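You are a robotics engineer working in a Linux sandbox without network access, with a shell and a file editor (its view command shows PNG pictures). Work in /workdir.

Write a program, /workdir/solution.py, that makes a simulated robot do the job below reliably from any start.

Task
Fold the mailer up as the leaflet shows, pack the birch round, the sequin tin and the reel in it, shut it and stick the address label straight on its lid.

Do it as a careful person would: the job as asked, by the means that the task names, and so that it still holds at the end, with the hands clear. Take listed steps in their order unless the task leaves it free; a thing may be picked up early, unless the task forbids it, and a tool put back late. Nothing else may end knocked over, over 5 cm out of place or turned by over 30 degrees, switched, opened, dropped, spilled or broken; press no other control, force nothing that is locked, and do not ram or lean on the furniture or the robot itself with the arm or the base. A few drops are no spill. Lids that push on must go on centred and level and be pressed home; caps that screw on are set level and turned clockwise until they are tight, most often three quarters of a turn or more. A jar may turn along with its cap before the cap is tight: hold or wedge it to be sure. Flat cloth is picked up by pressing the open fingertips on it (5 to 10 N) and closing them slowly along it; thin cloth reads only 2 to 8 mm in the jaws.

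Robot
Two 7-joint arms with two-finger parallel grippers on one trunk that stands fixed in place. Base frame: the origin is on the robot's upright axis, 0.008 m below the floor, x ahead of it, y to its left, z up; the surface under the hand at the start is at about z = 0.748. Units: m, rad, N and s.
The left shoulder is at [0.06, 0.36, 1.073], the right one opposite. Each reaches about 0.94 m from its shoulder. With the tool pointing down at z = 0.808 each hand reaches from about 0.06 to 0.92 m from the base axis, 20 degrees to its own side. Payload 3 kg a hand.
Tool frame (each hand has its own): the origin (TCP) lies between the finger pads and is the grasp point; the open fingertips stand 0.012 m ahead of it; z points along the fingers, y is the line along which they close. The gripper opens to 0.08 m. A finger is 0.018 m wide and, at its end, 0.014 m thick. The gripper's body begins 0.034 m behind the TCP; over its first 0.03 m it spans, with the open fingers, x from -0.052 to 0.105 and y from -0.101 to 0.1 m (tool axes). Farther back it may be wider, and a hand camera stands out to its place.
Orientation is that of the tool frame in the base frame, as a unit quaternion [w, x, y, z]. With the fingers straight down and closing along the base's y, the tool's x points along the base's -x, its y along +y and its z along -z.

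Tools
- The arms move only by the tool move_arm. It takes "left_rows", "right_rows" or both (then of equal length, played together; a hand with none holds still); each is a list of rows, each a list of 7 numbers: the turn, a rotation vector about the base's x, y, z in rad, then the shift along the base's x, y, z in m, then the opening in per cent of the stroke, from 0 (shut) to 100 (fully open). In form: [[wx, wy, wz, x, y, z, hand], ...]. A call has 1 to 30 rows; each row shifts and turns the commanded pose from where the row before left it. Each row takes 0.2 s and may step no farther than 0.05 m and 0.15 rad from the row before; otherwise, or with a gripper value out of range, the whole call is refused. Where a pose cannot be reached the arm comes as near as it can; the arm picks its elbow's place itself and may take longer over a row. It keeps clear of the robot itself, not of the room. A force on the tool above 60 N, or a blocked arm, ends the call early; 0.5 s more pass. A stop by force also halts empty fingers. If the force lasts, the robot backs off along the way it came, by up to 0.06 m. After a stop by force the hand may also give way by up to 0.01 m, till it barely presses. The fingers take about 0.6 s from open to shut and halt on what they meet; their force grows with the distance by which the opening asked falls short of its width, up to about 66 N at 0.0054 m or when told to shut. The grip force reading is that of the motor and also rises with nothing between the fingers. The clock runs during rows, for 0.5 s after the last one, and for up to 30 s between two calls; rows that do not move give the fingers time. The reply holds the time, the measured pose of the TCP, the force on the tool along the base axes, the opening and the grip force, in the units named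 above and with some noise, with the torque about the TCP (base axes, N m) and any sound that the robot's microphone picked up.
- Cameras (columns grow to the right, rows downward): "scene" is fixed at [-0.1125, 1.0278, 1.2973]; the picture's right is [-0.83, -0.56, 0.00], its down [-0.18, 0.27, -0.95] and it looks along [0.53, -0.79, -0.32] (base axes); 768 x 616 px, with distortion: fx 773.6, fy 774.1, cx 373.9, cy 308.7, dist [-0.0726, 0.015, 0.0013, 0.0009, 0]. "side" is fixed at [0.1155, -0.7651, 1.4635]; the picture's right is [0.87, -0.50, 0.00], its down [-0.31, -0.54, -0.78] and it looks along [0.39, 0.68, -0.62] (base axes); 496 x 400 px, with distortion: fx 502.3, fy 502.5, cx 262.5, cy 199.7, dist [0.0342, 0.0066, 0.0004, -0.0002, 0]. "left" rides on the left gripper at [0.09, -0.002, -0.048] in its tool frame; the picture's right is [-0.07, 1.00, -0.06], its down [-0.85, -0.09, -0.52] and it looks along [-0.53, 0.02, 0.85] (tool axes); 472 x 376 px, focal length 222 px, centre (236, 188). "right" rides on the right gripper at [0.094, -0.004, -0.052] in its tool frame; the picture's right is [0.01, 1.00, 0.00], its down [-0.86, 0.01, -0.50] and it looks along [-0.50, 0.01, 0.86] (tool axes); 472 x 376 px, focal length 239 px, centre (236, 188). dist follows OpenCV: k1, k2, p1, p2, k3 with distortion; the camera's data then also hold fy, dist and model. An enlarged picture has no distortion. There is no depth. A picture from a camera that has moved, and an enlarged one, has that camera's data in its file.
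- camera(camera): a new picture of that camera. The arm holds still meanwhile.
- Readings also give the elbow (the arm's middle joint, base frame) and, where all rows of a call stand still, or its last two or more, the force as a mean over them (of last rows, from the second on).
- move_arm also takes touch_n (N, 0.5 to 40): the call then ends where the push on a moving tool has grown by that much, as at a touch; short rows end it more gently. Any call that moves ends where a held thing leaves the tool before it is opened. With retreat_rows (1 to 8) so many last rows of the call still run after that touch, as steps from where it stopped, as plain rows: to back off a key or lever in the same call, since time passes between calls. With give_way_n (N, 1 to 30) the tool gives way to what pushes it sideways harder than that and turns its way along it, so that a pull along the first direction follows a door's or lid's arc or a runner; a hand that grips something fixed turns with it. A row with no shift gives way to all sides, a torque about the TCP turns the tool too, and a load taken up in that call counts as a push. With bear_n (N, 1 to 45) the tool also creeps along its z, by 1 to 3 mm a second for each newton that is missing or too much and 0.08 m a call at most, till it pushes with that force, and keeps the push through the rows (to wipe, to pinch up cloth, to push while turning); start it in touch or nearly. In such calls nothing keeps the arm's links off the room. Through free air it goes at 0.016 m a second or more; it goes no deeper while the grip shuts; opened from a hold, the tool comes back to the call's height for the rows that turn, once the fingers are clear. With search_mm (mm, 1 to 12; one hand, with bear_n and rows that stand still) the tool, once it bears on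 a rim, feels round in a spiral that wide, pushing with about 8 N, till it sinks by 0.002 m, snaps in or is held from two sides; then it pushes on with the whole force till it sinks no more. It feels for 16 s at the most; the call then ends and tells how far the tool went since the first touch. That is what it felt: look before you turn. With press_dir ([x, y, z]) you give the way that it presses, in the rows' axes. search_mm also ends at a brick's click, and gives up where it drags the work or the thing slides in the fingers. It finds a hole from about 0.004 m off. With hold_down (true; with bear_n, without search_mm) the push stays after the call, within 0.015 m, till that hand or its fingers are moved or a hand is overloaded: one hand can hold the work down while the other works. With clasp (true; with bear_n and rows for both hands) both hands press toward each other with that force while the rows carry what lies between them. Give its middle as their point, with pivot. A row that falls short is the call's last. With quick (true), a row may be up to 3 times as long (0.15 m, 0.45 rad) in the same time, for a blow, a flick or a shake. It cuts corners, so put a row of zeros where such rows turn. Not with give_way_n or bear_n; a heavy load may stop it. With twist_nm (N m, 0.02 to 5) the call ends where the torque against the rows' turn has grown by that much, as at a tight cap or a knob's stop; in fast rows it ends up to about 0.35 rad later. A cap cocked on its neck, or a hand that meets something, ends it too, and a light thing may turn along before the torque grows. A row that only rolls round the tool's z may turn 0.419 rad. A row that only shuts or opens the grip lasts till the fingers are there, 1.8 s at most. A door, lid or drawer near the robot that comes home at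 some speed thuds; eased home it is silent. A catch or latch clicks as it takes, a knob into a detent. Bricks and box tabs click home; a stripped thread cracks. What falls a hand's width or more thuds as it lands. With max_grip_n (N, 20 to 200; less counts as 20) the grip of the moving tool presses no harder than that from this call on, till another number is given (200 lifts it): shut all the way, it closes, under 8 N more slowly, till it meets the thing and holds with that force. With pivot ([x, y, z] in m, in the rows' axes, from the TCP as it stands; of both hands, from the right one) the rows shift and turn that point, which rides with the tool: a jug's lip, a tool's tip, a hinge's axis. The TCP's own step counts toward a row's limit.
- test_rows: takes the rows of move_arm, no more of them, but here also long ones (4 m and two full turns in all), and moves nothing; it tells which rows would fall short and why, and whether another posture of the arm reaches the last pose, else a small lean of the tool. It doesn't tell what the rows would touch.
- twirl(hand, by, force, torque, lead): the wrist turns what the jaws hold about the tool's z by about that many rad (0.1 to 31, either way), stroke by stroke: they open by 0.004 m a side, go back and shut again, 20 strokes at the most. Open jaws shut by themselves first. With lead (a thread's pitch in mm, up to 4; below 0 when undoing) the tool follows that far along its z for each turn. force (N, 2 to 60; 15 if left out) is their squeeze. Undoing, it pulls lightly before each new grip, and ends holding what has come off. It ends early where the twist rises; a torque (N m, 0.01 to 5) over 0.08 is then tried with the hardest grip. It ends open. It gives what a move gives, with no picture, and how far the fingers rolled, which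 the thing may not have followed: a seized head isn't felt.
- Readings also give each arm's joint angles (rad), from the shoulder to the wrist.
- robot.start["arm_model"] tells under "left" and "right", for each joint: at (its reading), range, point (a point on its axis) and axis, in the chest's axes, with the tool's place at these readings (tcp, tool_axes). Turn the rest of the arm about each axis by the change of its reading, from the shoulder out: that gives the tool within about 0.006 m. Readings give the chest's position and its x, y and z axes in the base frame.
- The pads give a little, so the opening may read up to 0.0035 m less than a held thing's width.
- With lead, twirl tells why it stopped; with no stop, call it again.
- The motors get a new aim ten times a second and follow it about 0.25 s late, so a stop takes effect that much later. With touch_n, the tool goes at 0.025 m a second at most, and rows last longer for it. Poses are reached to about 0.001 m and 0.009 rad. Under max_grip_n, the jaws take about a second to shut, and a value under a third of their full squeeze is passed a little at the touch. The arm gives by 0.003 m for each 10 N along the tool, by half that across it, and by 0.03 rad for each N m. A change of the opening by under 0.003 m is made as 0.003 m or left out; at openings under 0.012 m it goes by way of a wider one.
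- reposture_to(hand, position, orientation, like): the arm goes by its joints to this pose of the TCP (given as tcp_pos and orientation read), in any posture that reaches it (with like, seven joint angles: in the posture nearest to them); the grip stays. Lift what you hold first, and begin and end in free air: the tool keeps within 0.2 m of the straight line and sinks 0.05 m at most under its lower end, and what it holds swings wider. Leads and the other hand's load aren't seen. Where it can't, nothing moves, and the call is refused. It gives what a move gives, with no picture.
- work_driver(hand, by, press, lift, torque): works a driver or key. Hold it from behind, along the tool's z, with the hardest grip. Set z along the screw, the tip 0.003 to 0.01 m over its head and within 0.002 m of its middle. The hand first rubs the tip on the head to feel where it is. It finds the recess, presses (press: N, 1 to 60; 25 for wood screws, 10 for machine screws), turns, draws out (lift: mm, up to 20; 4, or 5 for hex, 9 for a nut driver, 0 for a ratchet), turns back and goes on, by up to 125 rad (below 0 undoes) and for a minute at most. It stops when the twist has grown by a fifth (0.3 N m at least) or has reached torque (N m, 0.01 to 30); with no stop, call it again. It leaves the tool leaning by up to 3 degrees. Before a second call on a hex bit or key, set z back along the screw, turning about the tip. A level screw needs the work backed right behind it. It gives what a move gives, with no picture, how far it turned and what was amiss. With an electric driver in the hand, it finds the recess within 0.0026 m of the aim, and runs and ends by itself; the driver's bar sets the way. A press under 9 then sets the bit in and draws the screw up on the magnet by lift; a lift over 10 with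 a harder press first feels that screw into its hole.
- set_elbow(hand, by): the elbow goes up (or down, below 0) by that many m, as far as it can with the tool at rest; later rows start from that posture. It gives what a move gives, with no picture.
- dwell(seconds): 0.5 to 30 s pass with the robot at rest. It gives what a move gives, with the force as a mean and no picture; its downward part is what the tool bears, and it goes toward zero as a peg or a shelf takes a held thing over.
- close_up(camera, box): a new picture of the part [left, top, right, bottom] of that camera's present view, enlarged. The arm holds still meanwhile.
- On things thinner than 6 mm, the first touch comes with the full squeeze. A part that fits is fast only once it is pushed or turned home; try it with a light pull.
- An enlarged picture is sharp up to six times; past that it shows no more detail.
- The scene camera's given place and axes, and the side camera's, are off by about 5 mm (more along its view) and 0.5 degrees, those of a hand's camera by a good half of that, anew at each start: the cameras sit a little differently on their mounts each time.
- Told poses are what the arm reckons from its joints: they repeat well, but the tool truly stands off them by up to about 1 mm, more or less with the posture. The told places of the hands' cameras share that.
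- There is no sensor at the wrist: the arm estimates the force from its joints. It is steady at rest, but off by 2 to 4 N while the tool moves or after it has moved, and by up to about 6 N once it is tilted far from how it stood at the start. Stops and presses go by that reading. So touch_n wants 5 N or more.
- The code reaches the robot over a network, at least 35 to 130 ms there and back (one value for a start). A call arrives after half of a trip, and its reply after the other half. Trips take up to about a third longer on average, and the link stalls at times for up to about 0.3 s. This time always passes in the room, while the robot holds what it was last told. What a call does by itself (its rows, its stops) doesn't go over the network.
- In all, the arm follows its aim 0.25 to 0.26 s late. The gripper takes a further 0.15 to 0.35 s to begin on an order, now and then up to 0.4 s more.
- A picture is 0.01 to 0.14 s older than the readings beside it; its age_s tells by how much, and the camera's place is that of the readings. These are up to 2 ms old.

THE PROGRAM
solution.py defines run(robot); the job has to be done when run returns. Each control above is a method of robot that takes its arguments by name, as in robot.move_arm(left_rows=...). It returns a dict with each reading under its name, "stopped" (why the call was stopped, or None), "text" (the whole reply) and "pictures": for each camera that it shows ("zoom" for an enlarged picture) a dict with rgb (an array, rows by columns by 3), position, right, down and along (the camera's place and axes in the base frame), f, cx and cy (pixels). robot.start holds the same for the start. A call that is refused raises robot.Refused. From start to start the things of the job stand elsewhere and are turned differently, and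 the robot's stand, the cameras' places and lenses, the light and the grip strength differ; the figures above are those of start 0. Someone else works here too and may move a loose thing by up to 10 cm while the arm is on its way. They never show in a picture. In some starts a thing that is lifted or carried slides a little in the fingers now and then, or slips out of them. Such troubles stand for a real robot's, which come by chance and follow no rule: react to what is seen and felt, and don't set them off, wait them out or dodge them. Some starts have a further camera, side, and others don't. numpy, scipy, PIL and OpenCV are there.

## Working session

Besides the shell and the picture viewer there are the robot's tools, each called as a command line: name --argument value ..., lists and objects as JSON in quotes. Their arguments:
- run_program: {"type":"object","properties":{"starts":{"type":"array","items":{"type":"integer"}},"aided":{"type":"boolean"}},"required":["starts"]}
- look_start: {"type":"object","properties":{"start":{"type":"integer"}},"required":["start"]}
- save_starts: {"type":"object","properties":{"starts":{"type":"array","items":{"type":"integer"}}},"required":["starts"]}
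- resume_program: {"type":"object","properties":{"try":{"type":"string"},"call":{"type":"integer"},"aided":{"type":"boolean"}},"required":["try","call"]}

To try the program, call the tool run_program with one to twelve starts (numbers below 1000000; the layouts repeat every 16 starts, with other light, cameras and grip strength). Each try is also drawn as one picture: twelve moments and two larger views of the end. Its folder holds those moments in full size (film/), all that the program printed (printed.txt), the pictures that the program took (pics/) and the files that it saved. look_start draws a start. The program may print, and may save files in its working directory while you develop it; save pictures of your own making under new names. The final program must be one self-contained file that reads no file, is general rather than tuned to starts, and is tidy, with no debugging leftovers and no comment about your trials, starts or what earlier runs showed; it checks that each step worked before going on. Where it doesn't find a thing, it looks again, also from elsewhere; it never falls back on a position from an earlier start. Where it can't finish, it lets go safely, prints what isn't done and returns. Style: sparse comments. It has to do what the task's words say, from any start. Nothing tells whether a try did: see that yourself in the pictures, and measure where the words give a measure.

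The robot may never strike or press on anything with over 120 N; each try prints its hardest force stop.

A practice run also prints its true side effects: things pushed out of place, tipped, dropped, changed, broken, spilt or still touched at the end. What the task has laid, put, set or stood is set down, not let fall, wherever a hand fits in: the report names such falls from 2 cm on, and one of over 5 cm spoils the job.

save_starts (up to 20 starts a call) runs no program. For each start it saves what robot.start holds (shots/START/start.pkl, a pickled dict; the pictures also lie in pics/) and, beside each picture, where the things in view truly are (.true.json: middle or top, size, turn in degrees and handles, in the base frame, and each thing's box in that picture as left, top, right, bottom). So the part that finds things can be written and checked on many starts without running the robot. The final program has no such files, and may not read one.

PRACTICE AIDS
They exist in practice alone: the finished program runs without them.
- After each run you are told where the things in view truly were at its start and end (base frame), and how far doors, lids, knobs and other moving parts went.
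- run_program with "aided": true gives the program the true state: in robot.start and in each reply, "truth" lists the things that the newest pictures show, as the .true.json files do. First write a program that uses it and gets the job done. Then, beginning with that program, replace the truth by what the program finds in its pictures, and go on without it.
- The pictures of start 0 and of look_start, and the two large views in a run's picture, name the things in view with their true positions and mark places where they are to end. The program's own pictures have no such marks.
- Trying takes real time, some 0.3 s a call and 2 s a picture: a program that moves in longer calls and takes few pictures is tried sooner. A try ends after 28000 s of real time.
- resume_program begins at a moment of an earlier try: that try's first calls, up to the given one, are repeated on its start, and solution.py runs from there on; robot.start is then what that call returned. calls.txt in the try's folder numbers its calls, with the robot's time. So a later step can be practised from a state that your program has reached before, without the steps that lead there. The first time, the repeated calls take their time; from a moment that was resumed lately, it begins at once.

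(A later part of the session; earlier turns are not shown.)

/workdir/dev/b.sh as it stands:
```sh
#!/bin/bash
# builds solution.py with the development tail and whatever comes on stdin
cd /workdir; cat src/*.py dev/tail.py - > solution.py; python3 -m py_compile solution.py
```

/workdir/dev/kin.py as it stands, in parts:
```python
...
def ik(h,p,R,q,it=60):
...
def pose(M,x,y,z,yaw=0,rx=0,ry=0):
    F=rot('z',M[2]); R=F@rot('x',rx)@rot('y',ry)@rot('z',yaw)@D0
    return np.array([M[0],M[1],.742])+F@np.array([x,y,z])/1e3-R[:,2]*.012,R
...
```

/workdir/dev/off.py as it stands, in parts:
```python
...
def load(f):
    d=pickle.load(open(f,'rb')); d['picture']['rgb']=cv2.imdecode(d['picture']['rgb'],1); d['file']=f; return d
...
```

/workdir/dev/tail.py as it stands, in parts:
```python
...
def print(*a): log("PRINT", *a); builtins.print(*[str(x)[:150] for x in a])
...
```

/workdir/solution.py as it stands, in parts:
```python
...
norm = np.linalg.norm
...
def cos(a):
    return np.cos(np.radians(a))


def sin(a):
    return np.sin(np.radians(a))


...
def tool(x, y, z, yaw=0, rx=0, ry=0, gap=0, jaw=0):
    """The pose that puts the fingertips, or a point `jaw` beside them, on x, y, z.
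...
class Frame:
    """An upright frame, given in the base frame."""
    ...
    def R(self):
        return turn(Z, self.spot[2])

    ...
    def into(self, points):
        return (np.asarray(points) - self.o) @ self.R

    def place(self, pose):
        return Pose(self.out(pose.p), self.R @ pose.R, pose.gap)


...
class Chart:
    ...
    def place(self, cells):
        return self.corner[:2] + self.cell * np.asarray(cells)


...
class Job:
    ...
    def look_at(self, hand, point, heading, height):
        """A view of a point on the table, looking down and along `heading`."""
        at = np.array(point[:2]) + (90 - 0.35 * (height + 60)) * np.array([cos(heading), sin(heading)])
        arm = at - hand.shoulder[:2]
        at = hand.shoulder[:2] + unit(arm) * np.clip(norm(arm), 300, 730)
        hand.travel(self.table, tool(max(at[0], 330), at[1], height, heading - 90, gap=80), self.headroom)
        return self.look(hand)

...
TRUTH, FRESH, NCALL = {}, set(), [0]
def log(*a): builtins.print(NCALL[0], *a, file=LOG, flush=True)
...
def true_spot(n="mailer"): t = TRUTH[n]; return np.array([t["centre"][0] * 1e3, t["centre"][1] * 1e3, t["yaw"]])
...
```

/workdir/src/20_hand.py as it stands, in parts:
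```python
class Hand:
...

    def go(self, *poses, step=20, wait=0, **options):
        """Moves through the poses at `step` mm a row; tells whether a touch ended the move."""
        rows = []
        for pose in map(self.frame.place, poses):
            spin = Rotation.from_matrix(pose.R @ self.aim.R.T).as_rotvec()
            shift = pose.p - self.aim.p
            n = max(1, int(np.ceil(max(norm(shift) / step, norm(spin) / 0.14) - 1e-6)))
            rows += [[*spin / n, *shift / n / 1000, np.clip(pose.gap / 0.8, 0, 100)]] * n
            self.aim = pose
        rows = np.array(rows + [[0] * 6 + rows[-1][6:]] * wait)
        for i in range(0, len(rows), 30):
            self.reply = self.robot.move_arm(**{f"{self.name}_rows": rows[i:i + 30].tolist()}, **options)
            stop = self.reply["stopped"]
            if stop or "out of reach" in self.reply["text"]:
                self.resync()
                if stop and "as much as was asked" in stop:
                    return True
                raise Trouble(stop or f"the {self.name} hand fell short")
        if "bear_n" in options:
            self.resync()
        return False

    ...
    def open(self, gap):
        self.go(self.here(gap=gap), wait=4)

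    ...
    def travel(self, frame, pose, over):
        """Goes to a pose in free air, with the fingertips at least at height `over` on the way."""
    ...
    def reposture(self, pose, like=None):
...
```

View /workdir/v/a.png

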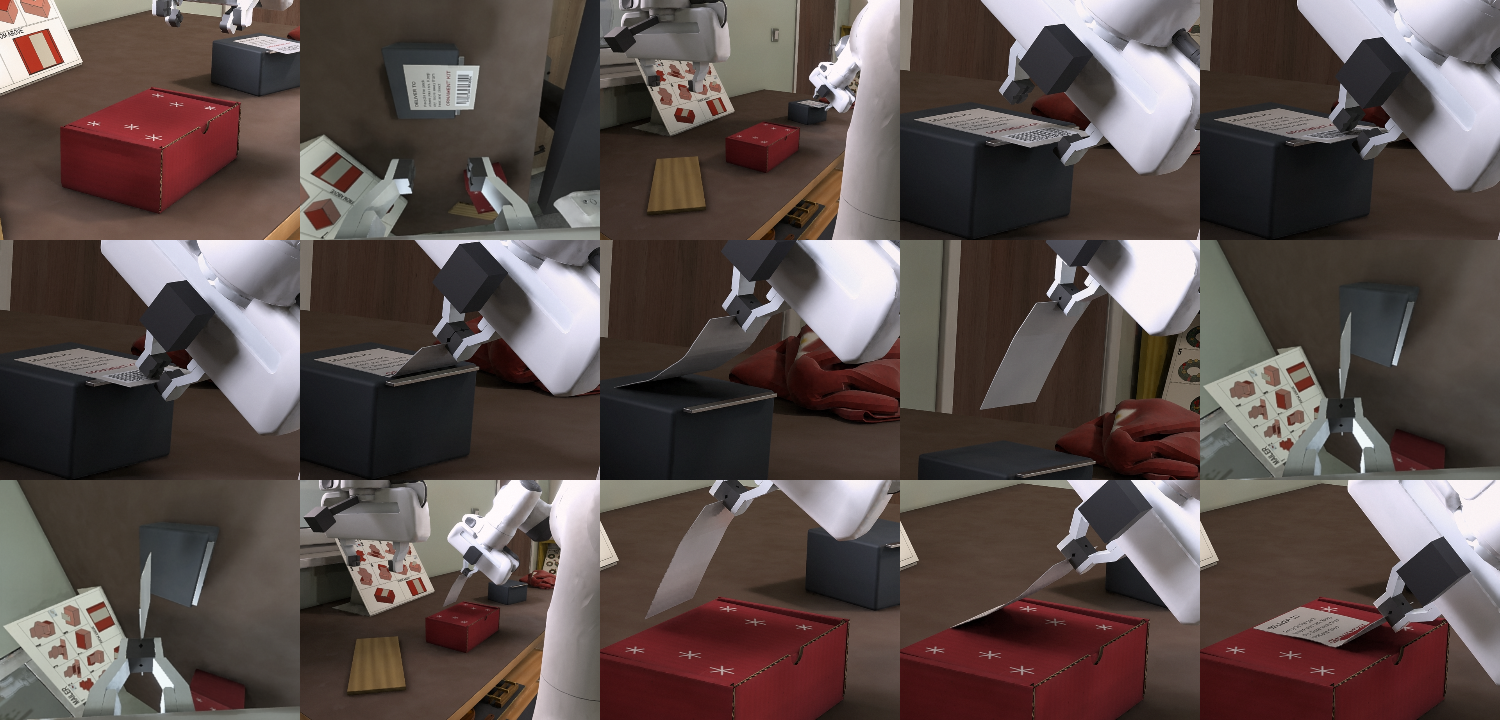

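```bash
cd /workdir && cat > /tmp/k.py <<'EOF'
exec(open('dev/kin.py').read())
import json,glob
np.set_printoptions(precision=1,suppress=True,linewidth=200)
L={}
for s in range(16):
    for f in glob.glob(f'shots/{s}/pics/*.true.json'):
        d=json.load(open(f)); d=d if isinstance(d,list) else d.get('things',d)
        for t in d:
            if t['name']=='address label': L[s]=(t['centre'][0],t['centre'][1],t['yaw'])
lo,hi=np.array(AM['right']['range']).T
def run(M,yaw,like,seq):
    q=np.array(like,float); worst=9; Q=[]
    for y,z,t in seq:
        q,e=ik('right',*pose(M,0,y,z,yaw,rx=t),q,150)
        if e>1e-3: return -1,None
        worst=min(worst,np.minimum(q-lo,hi-q).min()); Q.append(q)
    return worst,Q
T=45; seq=[(-75,100,T),(-50,75,T),(-45,100,T),(-30,140,T),(-15,200,T)]
for s,M in list(L.items())+[('box',(x,y,-90)) for x,y in((.48,0),(.55,0),(.55,-.15),(.48,-.15))]:
    b=np.arctan2(M[1]+.36,M[0]-.26); o=''
    for yaw in (90,-90):
        for q5 in (0,2.5,-2.5):
            r=max((run(M,yaw,[b,.1,0,2.7,q5,.5 if q5 else 0,q7],seq) for q7 in(-2.5,-.8,1)),key=lambda r:r[0])
            o+=f' | {yaw} {q5}: {r[0]:.2f}'+(f' {r[1][1][[4,6]]}' if r[1] else '')
    print(s,M,o)
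EOF
python3 /tmp/k.py | tr -s ' '
```

```text
0 (0.499, -0.47, -100.0) | 90 0: -1.00 | 90 2.5: 0.12 [ 2.7 -3.4] | 90 -2.5: -1.00 | -90 0: -1.00 | -90 2.5: 0.05 [ 2.8 -0.9] | -90 -2.5: 0.03 [-2.8 -2.8]
1 (0.444, -0.402, -96.0) | 90 0: -1.00 | 90 2.5: -1.00 | 90 -2.5: -1.00 | -90 0: -1.00 | -90 2.5: -1.00 | -90 -2.5: -1.00
2 (0.453, -0.46, -82.0) | 90 0: -1.00 | 90 2.5: 0.00 [2.4 1.8] | 90 -2.5: -1.00 | -90 0: 0.09 [ 2.4 -1.3] | -90 2.5: 0.09 [ 2.4 -1.4] | -90 -2.5: -1.00
3 (0.517, -0.366, -85.0) | 90 0: -1.00 | 90 2.5: -1.00 | 90 -2.5: 0.04 [-2.8 0.3] | -90 0: -1.00 | -90 2.5: 0.06 [ 2.8 -1. ] | -90 -2.5: 0.04 [-2.8 -2.8]
4 (0.462, -0.363, -97.0) | 90 0: -1.00 | 90 2.5: -1.00 | 90 -2.5: 0.01 [-2.9 1.2] | -90 0: -1.00 | -90 2.5: 0.03 [2.8 0.1] | -90 -2.5: 0.01 [-2.9 -2. ]
5 (0.646, -0.224, -59.0) | 90 0: -1.00 | 90 2.5: 0.03 [2.5 1.9] | 90 -2.5: 0.18 [-2.7 0.1] | -90 0: -1.00 | -90 2.5: 0.48 [ 2.4 -1. ] | -90 -2.5: 0.11 [-2.8 -2.9]
6 (0.594, -0.47, -65.0) | 90 0: 0.26 [-0.4 -2.5] | 90 2.5: 0.26 [-0.4 -2.5] | 90 -2.5: 0.24 [-2.6 -0.3] | -90 0: 0.56 [ 1.9 -1.3] | -90 2.5: 0.53 [ 1.9 -1. ] | -90 -2.5: 0.07 [-2.8 -3.3]
7 (0.413, -0.544, -115.0) | 90 0: -1.00 | 90 2.5: -1.00 | 90 -2.5: 0.00 [-2.9 0.1] | -90 0: -1.00 | -90 2.5: 0.00 [ 2.9 -0.6] | -90 -2.5: 0.00 [-2.9 -3.1]
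9 (0.596, -0.401, -68.0) | 90 0: 0.03 [ 0. -2.7] | 90 2.5: 0.00 [2.2 2. ] | 90 -2.5: 0.26 [-2.6 -0.3] | -90 0: 0.01 [-0.3 0.8] | -90 2.5: 0.48 [ 2.2 -1.2] | -90 -2.5: 0.48 [ 2.4 -1.5]
10 (0.481, -0.391, -106.0) | 90 0: -1.00 | 90 2.5: -1.00 | 90 -2.5: 0.10 [-2.8 1.4] | -90 0: -1.00 | -90 2.5: -1.00 | -90 -2.5: 0.10 [-2.8 -1.7]
11 (0.644, -0.348, -66.0) | 90 0: 0.03 [-0. -2.5] | 90 2.5: 0.02 [2.3 2. ] | 90 -2.5: 0.21 [-2.7 -0.1] | -90 0: 0.40 [ 2.5 -1.5] | -90 2.5: 0.58 [ 2.3 -1. ] | -90 -2.5: 0.44 [ 2.4 -1.4]
12 (0.518, -0.225, -84.0) | 90 0: 0.23 [-2.6 0.9] | 90 2.5: -1.00 | 90 -2.5: 0.07 [-2.8 1.4] | -90 0: -1.00 | -90 2.5: -1.00 | -90 -2.5: 0.06 [-2.8 -1.7]
13 (0.479, -0.455, -86.0) | 90 0: -1.00 | 90 2.5: 0.01 [2.6 1.8] | 90 -2.5: 0.06 [-2.8 -0.2] | -90 0: -1.00 | -90 2.5: 0.15 [ 2.6 -1.4] | -90 -2.5: -1.00
14 (0.511, -0.43, -84.0) | 90 0: -1.00 | 90 2.5: 0.07 [2.7 1.7] | 90 -2.5: -1.00 | -90 0: -1.00 | -90 2.5: 0.20 [ 2.7 -1.4] | -90 -2.5: -1.00
15 (0.629, -0.325, -79.0) | 90 0: -1.00 | 90 2.5: 0.01 [2.9 1.7] | 90 -2.5: 0.11 [-2.8 0.4] | -90 0: -1.00 | -90 2.5: 0.11 [ 2.8 -1.2] | -90 -2.5: 0.12 [-2.7 -2.8]
box (0.48, 0, -90) | 90 0: 0.57 [-1.8 1. ] | 90 2.5: 0.17 [ 2.7 -2.8] | 90 -2.5: 0.57 [-1.8 1. ] | -90 0: 0.57 [-1.8 -2.1] | -90 2.5: 0.17 [2.7 0.3] | -90 -2.5: 0.57 [-1.8 -2.1]
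box (0.55, 0, -90) | 90 0: 0.72 [-1.8 1. ] | 90 2.5: 0.17 [ 2.7 -3. ] | 90 -2.5: 0.71 [-1.9 0.9] | -90 0: 0.72 [-1.8 -2.1] | -90 2.5: 0.14 [2.7 0.1] | -90 -2.5: 0.72 [-1.8 -2.2]
box (0.55, -0.15, -90) | 90 0: 0.44 [ 2.4 -2.5] | 90 2.5: 0.36 [ 2.5 -2.7] | 90 -2.5: 0.47 [-2.4 1.2] | -90 0: 0.45 [-2.4 -1.8] | -90 2.5: 0.08 [ 2.8 -0. ] | -90 -2.5: 0.47 [-2.4 -1.9]
box (0.48, -0.15, -90) | 90 0: -1.00 | 90 2.5: -1.00 | 90 -2.5: 0.28 [-2.3 1.3] | -90 0: 0.28 [-2.3 -2. ] | -90 2.5: -1.00 | -90 -2.5: 0.28 [-2.3 -1.9]
```

```bash
cd /workdir && grep -rh -i "fall short\|falls short\|would" runs/0[0-4]*/printed.txt runs/0[0-4]*/log.txt 2>/dev/null | grep -v "out of reach, appr" | cut -c1-300 | head -5; grep -l test_rows runs/*/solution.py | head -3
python3 - <<'EOF'
s=open('src/20_hand.py').read()
a=s.index('    def go(self'); b=s.index('        rows = np.array(rows +')
s=s[:a]+'''    def rows(self, poses, step, spin_step=0.14):
        poses, rows = [self.aim, *map(self.frame.place, poses)], []
        for last, pose in zip(poses, poses[1:]):
            spin, shift = Rotation.from_matrix(pose.R @ last.R.T).as_rotvec(), pose.p - last.p
            n = max(1, int(np.ceil(max(norm(shift) / step, norm(spin) / spin_step) - 1e-6)))
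            rows += [[*spin / n, *shift / n / 1000, np.clip(pose.gap / 0.8, 0, 100)]] * n
        return np.array(rows).tolist()

    def reaches(self, *poses):
        self.said = self.robot.test_rows(**{f"{self.name}_rows": self.rows(poses, 500, 2)})
        return "short" not in self.said["text"]

    def go(self, *poses, step=20, wait=0, **options):
        """Moves through the poses at `step` mm a row; tells whether a touch ended the move."""
        rows, self.aim = self.rows(poses, step), self.frame.place(poses[-1])
'''+s[b:]
s=s.replace("        rows = np.array(rows + [[0] * 6 + rows[-1][6:]] * wait)\n","        rows += [[0] * 6 + rows[-1][6:]] * wait\n").replace("rows[i:i + 30].tolist()}","rows[i:i + 30]}")
open('src/20_hand.py','w').write(s)
EOF
dev/b.sh <<'EOF'
def main(robot):
    j=Job(robot); h=j.hands[1]
    j.look_at(h,(520,-380),0,300)
    t=TRUTH['address label']; F=Frame(*true_spot('address label'),t['centre'][2]*1e3-75)
    def G(s,y,z,T,g=0): return tool(0,y,z,s*90,rx=T,gap=g,jaw=s*g/2)
    def U(s,a,T,g=0,back=0): return G(s,-33-24*cos(a)+11*sin(T)-back,75+24*sin(a)-11*cos(T),T,g)
    def seq(s,T): return [G(s,-65,125,T,30),U(s,0,T,30,10),U(s,45,T),G(s,-30,140,T),G(s,-10,215,T)]
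    def sh(w):
        z=robot.close_up(camera='right',box=[86,60,386,300]); l=TRUTH['address label']; log(w,F.into(np.array(l['centre'])*1e3),l['yaw']-F.spot[2],l['tilt'],np.array(l['foot_top_z'])*1e3-F.z)
    ok=[]
    for s in (1,-1):
        h.travel(F,G(s,-30,150,0,30),150); h.reposture(G(s,-30,150,0,30))
        for T in (45,35,25,15):
            r=h.reaches(*seq(s,T)); log('TEST',s,T,r,list(h.said),h.said['text'][:330].replace('\n',' / '))
    s,T=-1,25
    h.go(*seq(s,T)[:2],step=15); h.go(*[U(s,a,T,30) for a in (0,15,30)],U(s,45,T,22),step=3,wait=2); sh('raised')
    try: h.go(*[U(s,50,T,g) for g in (19,16,13)],wait=2); h.go(U(s,55,T),step=3,wait=5,max_grip_n=30)
    except Trouble as e: log(e); h.go(U(s,55,T),step=3,wait=5,max_grip_n=30)
    sh('shut'); h.go(*seq(s,T)[3:],step=6,wait=3); sh('up')
EOF
```

```text
(no output)
```

run_program --starts '[1,7,5]' --aided true

```text
start 1: the program ran to its end; ended at 31 s after 22 calls; force stops 0; side effects: post label is still touched; picture: runs/059_start1/film.png
truly, at the start (base frame, m): mailer middle [0.507, -0.033, 0.748], turned -124.0 degrees; birch round middle [0.665, 0.251, 0.763], turned 33.0 degrees; mailer inside top [0.51, -0.035, 0.749], turned -124.0 degrees; sequin tin middle [0.591, 0.293, 0.763], turned -99.0 degrees; reel middle [0.491, 0.292, 0.763], turned -59.0 degrees; address label middle [0.444, -0.402, 0.821], turned -96.0 degrees; mailer right back ear middle [0.517, -0.187, 0.748], turned to 0.0 degrees (shut 90.0, open 0.0); goods board middle [0.589, 0.283, 0.75], turned 80.0 degrees; mailer right lid wing middle [0.602, -0.233, 0.748], turned to 0.0 degrees (shut 90.0, open 0.0); mailer back wall middle [0.587, -0.087, 0.748], turned to -0.0 degrees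 (shut 90.0, open 0.0); mailer lid middle [0.665, -0.139, 0.748], turned to 0.0 degrees (shut 90.0, open 0.0); mailer right outer wall middle [0.433, -0.143, 0.748], turned to 0.0 degrees (shut 90.0, open 0.0); mailer right wall top middle [0.411, -0.174, 0.748], turned to 0.0 degrees (shut 90.0, open 0.0); mailer tuck flap middle [0.74, -0.19, 0.748], turned to -0.0 degrees (shut 90.0, open 0.0); mailer right inner wall middle [0.39, -0.205, 0.748], turned to 0.0 degrees (shut 90.0, open 0.0); mailer left lid wing middle [0.728, -0.046, 0.748], turned to 0.0 degrees (shut 90.0, open 0.0)
truly, at the end (base frame, m): mailer middle [0.507, -0.033, 0.748], turned -124.0 degrees; birch round middle [0.665, 0.251, 0.763], turned 33.0 degrees; mailer inside top [0.51, -0.035, 0.749], turned -124.0 degrees; sequin tin middle [0.591, 0.293, 0.763], turned -99.0 degrees; reel middle [0.491, 0.292, 0.763], turned -59.0 degrees; address label middle [0.448, -0.404, 0.918], turned -96.0 degrees; label feeder middle [0.47, -0.405, 0.784], turned -96.0 degrees; mailer right inner wall middle [0.39, -0.205, 0.748], turned to 0.0 degrees (shut 90.0, open 0.0); goods board middle [0.589, 0.283, 0.75], turned 80.0 degrees; mailer right wall top middle [0.411, -0.174, 0.748], turned to 0.0 degrees (shut 90.0, open 0.0); mailer right back ear middle [0.517, -0.187, 0.748], turned to 0.0 degrees (shut 90.0, open 0.0); mailer right lid wing middle [0.602, -0.233, 0.748], turned to 0.0 degrees (shut 90.0, open 0.0); mailer right outer wall middle [0.433, -0.143, 0.748], turned to 0.0 degrees (shut 90.0, open 0.0); mailer left inner wall middle [0.624, 0.14, 0.748], turned to 0.0 degrees (shut 90.0, open 0.0); mailer left front ear middle [0.497, 0.122, 0.748], turned to -0.0 degrees (shut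 90.0, open 0.0); mailer left wall top middle [0.603, 0.109, 0.748], turned to 0.0 degrees (shut 90.0, open 0.0)
truly, parts that move: mailer right back ear turns from 90 (shut) to 0 (open) degrees: 0 at the start, 0 to 0 on the way, 0 at the end; mailer right lid wing turns from 90 (shut) to 0 (open) degrees: 0 at the start, 0 to 0 on the way, 0 at the end; mailer back wall turns from 90 (shut) to 0 (open) degrees: -0 at the start, -0 to -0 on the way, -0 at the end; mailer lid turns from 90 (shut) to 0 (open) degrees: 0 at the start, 0 to 0 on the way, 0 at the end; mailer right outer wall turns from 90 (shut) to 0 (open) degrees: 0 at the start, 0 to 0 on the way, 0 at the end; mailer right wall top turns from 90 (shut) to 0 (open) degrees: 0 at the start, 0 to 0 on the way, 0 at the end; mailer tuck flap turns from 90 (shut) to 0 (open) degrees: -0 at the start, -0 to -0 on the way, -0 at the end; mailer right inner wall turns from 90 (shut) to 0 (open) degrees: 0 at the start, 0 to 0 on the way, 0 at the end

start 7: the program ran to its end; ended at 29 s after 22 calls; force stops 0; side effects: post label is still touched; picture: runs/059_start7/film.png
truly, at the start (base frame, m): mailer middle [0.497, -0.277, 0.736], turned -68.0 degrees; birch round middle [0.638, 0.214, 0.751], turned -86.0 degrees; mailer inside top [0.501, -0.275, 0.737], turned -68.0 degrees; sequin tin middle [0.464, 0.173, 0.752], turned -57.0 degrees; reel middle [0.557, 0.194, 0.752], turned 77.0 degrees; address label middle [0.413, -0.544, 0.81], turned -115.0 degrees; goods board middle [0.572, 0.185, 0.739], turned 100.0 degrees; mailer left inner wall middle [0.42, -0.083, 0.736], turned to 0.0 degrees (shut 90.0, open 0.0); mailer left wall top middle [0.434, -0.118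, 0.736], turned to 0.0 degrees (shut 90.0, open 0.0); mailer left back ear middle [0.54, -0.128, 0.736], turned to 0.0 degrees (shut 90.0, open 0.0); mailer right front ear middle [0.454, -0.426, 0.736], turned to -0.0 degrees (shut 90.0, open 0.0); mailer front wall middle [0.408, -0.312, 0.736], turned to 0.0 degrees (shut 90.0, open 0.0); mailer left outer wall middle [0.448, -0.153, 0.736], turned to 0.0 degrees (shut 90.0, open 0.0); mailer right outer wall middle [0.546, -0.401, 0.736], turned to 0.0 degrees (shut 90.0, open 0.0); mailer left lid wing middle [0.633, -0.102, 0.736], turned to 0.0 degrees (shut 90.0, open 0.0); mailer right wall top middle [0.56, -0.436, 0.736], turned to 0.0 degrees (shut 90.0, open 0.0)
truly, at the end (base frame, m): mailer middle [0.497, -0.277, 0.736], turned -68.0 degrees; birch round middle [0.638, 0.214, 0.751], turned -86.0 degrees; mailer inside top [0.501, -0.275, 0.737], turned -68.0 degrees; sequin tin middle [0.464, 0.173, 0.752], turned -57.0 degrees; reel middle [0.557, 0.194, 0.752], turned 77.0 degrees; address label middle [0.418, -0.547, 0.906], turned -115.0 degrees; label feeder middle [0.437, -0.555, 0.772], turned -115.0 degrees; mailer right front ear middle [0.454, -0.426, 0.736], turned to -0.0 degrees (shut 90.0, open 0.0); goods board middle [0.572, 0.185, 0.739], turned 100.0 degrees; mailer right inner wall middle [0.573, -0.47, 0.736], turned to 0.0 degrees (shut 90.0, open 0.0); mailer right wall top middle [0.56, -0.436, 0.736], turned to 0.0 degrees (shut 90.0, open 0.0); mailer left inner wall middle [0.42, -0.083, 0.736], turned to 0.0 degrees (shut 90.0, open 0.0); mailer right outer wall middle [0.546, -0.401, 0.736], turned to 0.0 degrees (shut 90.0, open 0.0); mailer left wall top middle [0.434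, -0.118, 0.736], turned to 0.0 degrees (shut 90.0, open 0.0); mailer front wall middle [0.408, -0.312, 0.736], turned to 0.0 degrees (shut 90.0, open 0.0); mailer left back ear middle [0.54, -0.128, 0.736], turned to 0.0 degrees (shut 90.0, open 0.0)
truly, parts that move: mailer left inner wall turns from 90 (shut) to 0 (open) degrees: 0 at the start, 0 to 0 on the way, 0 at the end; mailer left wall top turns from 90 (shut) to 0 (open) degrees: 0 at the start, 0 to 0 on the way, 0 at the end; mailer left back ear turns from 90 (shut) to 0 (open) degrees: 0 at the start, 0 to 0 on the way, 0 at the end; mailer right front ear turns from 90 (shut) to 0 (open) degrees: -0 at the start, -0 to -0 on the way, -0 at the end; mailer front wall turns from 90 (shut) to 0 (open) degrees: 0 at the start, 0 to 0 on the way, 0 at the end; mailer left outer wall turns from 90 (shut) to 0 (open) degrees: 0 at the start, 0 to 0 on the way, 0 at the end; mailer right outer wall turns from 90 (shut) to 0 (open) degrees: 0 at the start, 0 to 0 on the way, 0 at the end; mailer left lid wing turns from 90 (shut) to 0 (open) degrees: 0 at the start, 0 to 0 on the way, 0 at the end

start 5: the program ran to its end; ended at 33 s after 22 calls; force stops 0; side effects: post label is still touched; picture: runs/059_start5/film.png
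truly, at the start (base frame, m): mailer middle [0.522, 0.213, 0.751], turned -161.0 degrees; birch round middle [0.486, 0.455, 0.766], turned 70.0 degrees; mailer inside top [0.523, 0.209, 0.752], turned -161.0 degrees; sequin tin middle [0.566, 0.461, 0.766], turned 172.0 degrees; reel middle [0.631, 0.481, 0.766], turned 67.0 degrees; address label middle [0.646, -0.224, 0.824], turned -59.0 degrees; mailer right front ear middle [0.375, 0.263, 0.751], turned to -0.0 degrees (shut 90.0, open 0.0); mailer front wall middle [0.491, 0.303, 0.751], turned to 0.0 degrees (shut 90.0, open 0.0); mailer right back ear middle [0.436, 0.084, 0.751], turned to 0.0 degrees (shut 90.0, open 0.0); mailer right lid wing middle [0.476, -0.004, 0.751], turned to 0.0 degrees (shut 90.0, open 0.0); goods board middle [0.561, 0.479, 0.753], turned -79.0 degrees; mailer right wall top middle [0.36, 0.158, 0.751], turned to -0.0 degrees (shut 90.0, open 0.0); mailer right outer wall middle [0.396, 0.17, 0.751], turned to -0.0 degrees (shut 90.0, open 0.0); mailer right inner wall middle [0.325, 0.146, 0.751], turned to -0.0 degrees (shut 90.0, open 0.0); mailer left front ear middle [0.607, 0.342, 0.751], turned to -0.0 degrees (shut 90.0, open 0.0); mailer back wall middle [0.553, 0.121, 0.751], turned to -0.0 degrees (shut 90.0, open 0.0)
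truly, at the end (base frame, m): mailer middle [0.522, 0.213, 0.751], turned -161.0 degrees; birch round middle [0.486, 0.455, 0.766], turned 70.0 degrees; mailer inside top [0.523, 0.209, 0.752], turned -161.0 degrees; sequin tin middle [0.566, 0.461, 0.766], turned 172.0 degrees; reel middle [0.631, 0.481, 0.766], turned 67.0 degrees; address label middle [0.65, -0.221, 0.92], turned -59.0 degrees; label feeder middle [0.668, -0.21, 0.787], turned -59.0 degrees; mailer tuck flap middle [0.612, -0.054, 0.751], turned to -0.0 degrees (shut 90.0, open 0.0); mailer right front ear middle [0.375, 0.263, 0.751], turned to -0.0 degrees (shut 90.0, open 0.0); mailer front wall middle [0.491, 0.303, 0.751], turned to 0.0 degrees (shut 90.0, open 0.0); goods board middle [0.561, 0.479, 0.753], turned -79.0 degrees; mailer lid middle [0.583, 0.032, 0.751], turned to 0.0 degrees (shut 90.0, open 0.0); mailer right outer wall middle [0.396, 0.17, 0.751], turned to -0.0 degrees (shut 90.0, open 0.0); mailer right lid wing middle [0.476, -0.004, 0.751], turned to 0.0 degrees (shut 90.0, open 0.0); mailer left front ear middle [0.607, 0.342, 0.751], turned to -0.0 degrees (shut 90.0, open 0.0); mailer right wall top middle [0.36, 0.158, 0.751], turned to -0.0 degrees (shut 90.0, open 0.0)
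truly, parts that move: mailer right front ear turns from 90 (shut) to 0 (open) degrees: -0 at the start, -0 to -0 on the way, -0 at the end; mailer front wall turns from 90 (shut) to 0 (open) degrees: 0 at the start, 0 to 0 on the way, 0 at the end; mailer right back ear turns from 90 (shut) to 0 (open) degrees: 0 at the start, 0 to 0 on the way, 0 at the end; mailer right lid wing turns from 90 (shut) to 0 (open) degrees: 0 at the start, 0 to 0 on the way, 0 at the end; mailer right wall top turns from 90 (shut) to 0 (open) degrees: -0 at the start, -0 to -0 on the way, -0 at the end; mailer right outer wall turns from 90 (shut) to 0 (open) degrees: -0 at the start, -0 to -0 on the way, -0 at the end; mailer right inner wall turns from 90 (shut) to 0 (open) degrees: -0 at the start, -0 to -0 on the way, -0 at the end; mailer left front ear turns from 90 (shut) to 0 (open) degrees: -0 at the start, -0 to -0 on the way, -0 at the end
```

```bash
cd /workdir; for r in runs/059*; do echo $r; tr -s ' ' < $r/log.txt | sed 's/M\[.*\]t0//' | cut -c1-300 | grep -v travel; done
```

```text
runs/059_start1
4 . reposture r[ -0.2 -15.4 149.8] F[1 0 0] w29.5  q [ 0.3 -0.2 -0.5 2.8 -0.2 0.6 -1.4]
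5 TEST 1 45 False ['stopped', 'text', 'right hand would fall short', 'truth', 'pictures'] right hand would fall short: row 1, 2, 3, 4 (row 1: the arm would meet the robot's body; short by 0.003 m and 0.052 rad; another posture of the arm reaches the last pose)
6 TEST 1 35 True ['stopped', 'text', 'every row is in reach', 'truth', 'pictures'] every row is in reach
7 TEST 1 25 True ['stopped', 'text', 'every row is in reach', 'truth', 'pictures'] every row is in reach
8 TEST 1 15 True ['stopped', 'text', 'every row is in reach', 'truth', 'pictures'] every row is in reach
10 . reposture r[ 0.2 -15.4 150.1] F[ 0 1 -1] w29.5  q [-0.4 -0.2 0.3 2.8 0.1 0.5 1.5]
11 TEST -1 45 False ['stopped', 'text', 'right hand would fall short', 'truth', 'pictures'] right hand would fall short: row 1, 2, 3 (row 1: the arm would meet the robot's body; short by 0.003 m and 0.052 rad; another posture of the arm reaches the last pose)
12 TEST -1 35 True ['stopped', 'text', 'every row is in reach', 'truth', 'pictures'] every row is in reach
13 TEST -1 25 True ['stopped', 'text', 'every row is in reach', 'truth', 'pictures'] every row is in reach
14 TEST -1 15 True ['stopped', 'text', 'every row is in reach', 'truth', 'pictures'] every row is in reach
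15 . main r[ 0.2 -48.4 71.3] F[1 1 0] w29.5  q [-1.5 -0.5 1.8 2.8 2.3 0.3 -0.2]
16 . main r[ 0.6 -34.9 86.5] F[ 2 0 -1] w21.6  q [-1.5 -0.4 1.7 2.8 2.2 0.3 -0.1]
17 raised [-0.3 3. 86. ] 0.0 0 [75. 97.]
18 . main r[ 0.3 -37.2 85.8] F[2 0 0] w12.5  q [-1.5 -0.4 1.7 2.8 2.2 0.3 -0.1]
19 . main r[ 0. -38.7 89.2] F[ 3 9 15] w5.0  q [-1.4 -0.4 1.7 2.8 2.2 0.3 -0.1]
20 shut [ -0.1 -9.1 104. ] 0.0 50 [ 75. 132.]
21 . main r[ 1. -10.3 215.2] F[ 2 0 -3] w0.5  q [-0.8 -0.7 0.9 2.9 1.2 0.5 0.8]
22 up [ 1.6 4.2 172. ] 0.0 71 [119. 225.]
22 end cpu 1
runs/059_start5
4 . reposture r[ 0.1 -15. 150.1] F[0 0 0] w30.2  q [ 0.2 0.3 0. 2.1 -0. 0.7 -1.9]
5 TEST 1 45 True ['stopped', 'text', 'every row is in reach', 'truth', 'pictures'] every row is in reach
6 TEST 1 35 True ['stopped', 'text', 'every row is in reach', 'truth', 'pictures'] every row is in reach
7 TEST 1 25 True ['stopped', 'text', 'every row is in reach', 'truth', 'pictures'] every row is in reach
8 TEST 1 15 True ['stopped', 'text', 'every row is in reach', 'truth', 'pictures'] every row is in reach
10 . reposture r[ 0.4 -15.4 150.4] F[-1 -2 0] w30.2  q [ 0.3 0.3 -0. 2.1 0. 0.7 1.2]
11 TEST -1 45 True ['stopped', 'text', 'every row is in reach', 'truth', 'pictures'] every row is in reach
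12 TEST -1 35 True ['stopped', 'text', 'every row is in reach', 'truth', 'pictures'] every row is in reach
13 TEST -1 25 True ['stopped', 'text', 'every row is in reach', 'truth', 'pictures'] every row is in reach
14 TEST -1 15 True ['stopped', 'text', 'every row is in reach', 'truth', 'pictures'] every row is in reach
15 . main r[ -0.7 -48.4 71.5] F[-1 -2 0] w30.2  q [-0.2 0.4 0.5 2.4 0.8 -0.1 0.4]
16 . main r[ -0.4 -35.3 85.8] F[-2 -3 -1] w21.9  q [-0.1 0.4 0.4 2.4 0.7 -0. 0.5]
17 raised [-0.9 6.3 83. ] 0.0 7 [75. 92.]
18 . main r[ -0.5 -37.7 86.3] F[-2 0 0] w12.7  q [-0.1 0.4 0.4 2.4 0.7 -0. 0.5]
19 . main r[ -0.6 -36. 89.3] F[-1 9 6] w5.7  q [-0.2 0.4 0.5 2.4 0.8 -0.1 0.5]
20 shut [-0.2 9.4 87. ] 0.0 0 [75. 99.]
21 . main r[ -0.8 -10.9 214.8] F[-2 -1 -2] w0.3  q [0.1 0.1 0.1 2.3 0.4 0.3 0.9]
22 up [ -0.5 5. 171. ] 0.0 71 [118. 225.]
22 end cpu 1
runs/059_start7
4 . reposture r[ -0.3 -15.2 150.1] F[-3 0 2] w30.6  q [-0. -0.2 -0.5 2.8 -0.2 0.5 -1.5]
5 TEST 1 45 True ['stopped', 'text', 'every row is in reach', 'truth', 'pictures'] every row is in reach
6 TEST 1 35 True ['stopped', 'text', 'every row is in reach', 'truth', 'pictures'] every row is in reach
7 TEST 1 25 True ['stopped', 'text', 'every row is in reach', 'truth', 'pictures'] every row is in reach
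8 TEST 1 15 True ['stopped', 'text', 'every row is in reach', 'truth', 'pictures'] every row is in reach
10 . reposture r[ -0.6 -14.9 150.1] F[-2 0 0] w30.6  q [-0.7 -0.2 0.2 2.8 0.1 0.5 1.5]
11 TEST -1 45 True ['stopped', 'text', 'every row is in reach', 'truth', 'pictures'] every row is in reach
12 TEST -1 35 True ['stopped', 'text', 'every row is in reach', 'truth', 'pictures'] every row is in reach
13 TEST -1 25 True ['stopped', 'text', 'every row is in reach', 'truth', 'pictures'] every row is in reach
14 TEST -1 15 True ['stopped', 'text', 'every row is in reach', 'truth', 'pictures'] every row is in reach
15 . main r[ 0. -48.5 70.9] F[-1 0 2] w30.6  q [-2. -0.5 1.9 2.8 2.3 0.4 -0.2]
16 . main r[ 0.5 -35.4 86.2] F[-1 0 1] w21.4  q [-2. -0.5 1.8 2.8 2.2 0.4 -0.2]
17 raised [-0.4 3.1 85. ] 0.0 0 [75. 95.]
18 . main r[ 0.4 -38. 85.9] F[-2 1 1] w13.6  q [-2. -0.5 1.8 2.8 2.2 0.4 -0.2]
19 . main r[ 0.1 -40.5 88.8] F[-2 4 14] w5.7  q [-1.9 -0.5 1.8 2.8 2.2 0.4 -0.2]
20 shut [ -0.2 -6.7 100. ] 0.0 44 [ 74. 126.]
21 . main r[ 1. -9.6 215. ] F[-3 0 0] w0.0  q [-1.2 -0.6 1. 2.9 1.2 0.4 0.7]
22 up [ 0.6 5.8 171. ] 0.0 70 [118. 224.]
22 end cpu 1
```

```bash
cd /workdir && python3 - <<'EOF'
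import glob,cv2,numpy as np
T=[]
for r in ('059_start1','059_start5'):
    T+=[cv2.resize(cv2.imread(f),(300,240)) for f in sorted(glob.glob(f'runs/{r}/pics/*zoom*.png'))]
    T+=[cv2.resize(cv2.imread(sorted(glob.glob(f'runs/{r}/film/*'))[9]),(300,240))]
cv2.imwrite('v/a.png',np.vstack([np.hstack(T[i:i+4]) for i in range(0,len(T),4)]))
EOF
```

```text
(no output)
```

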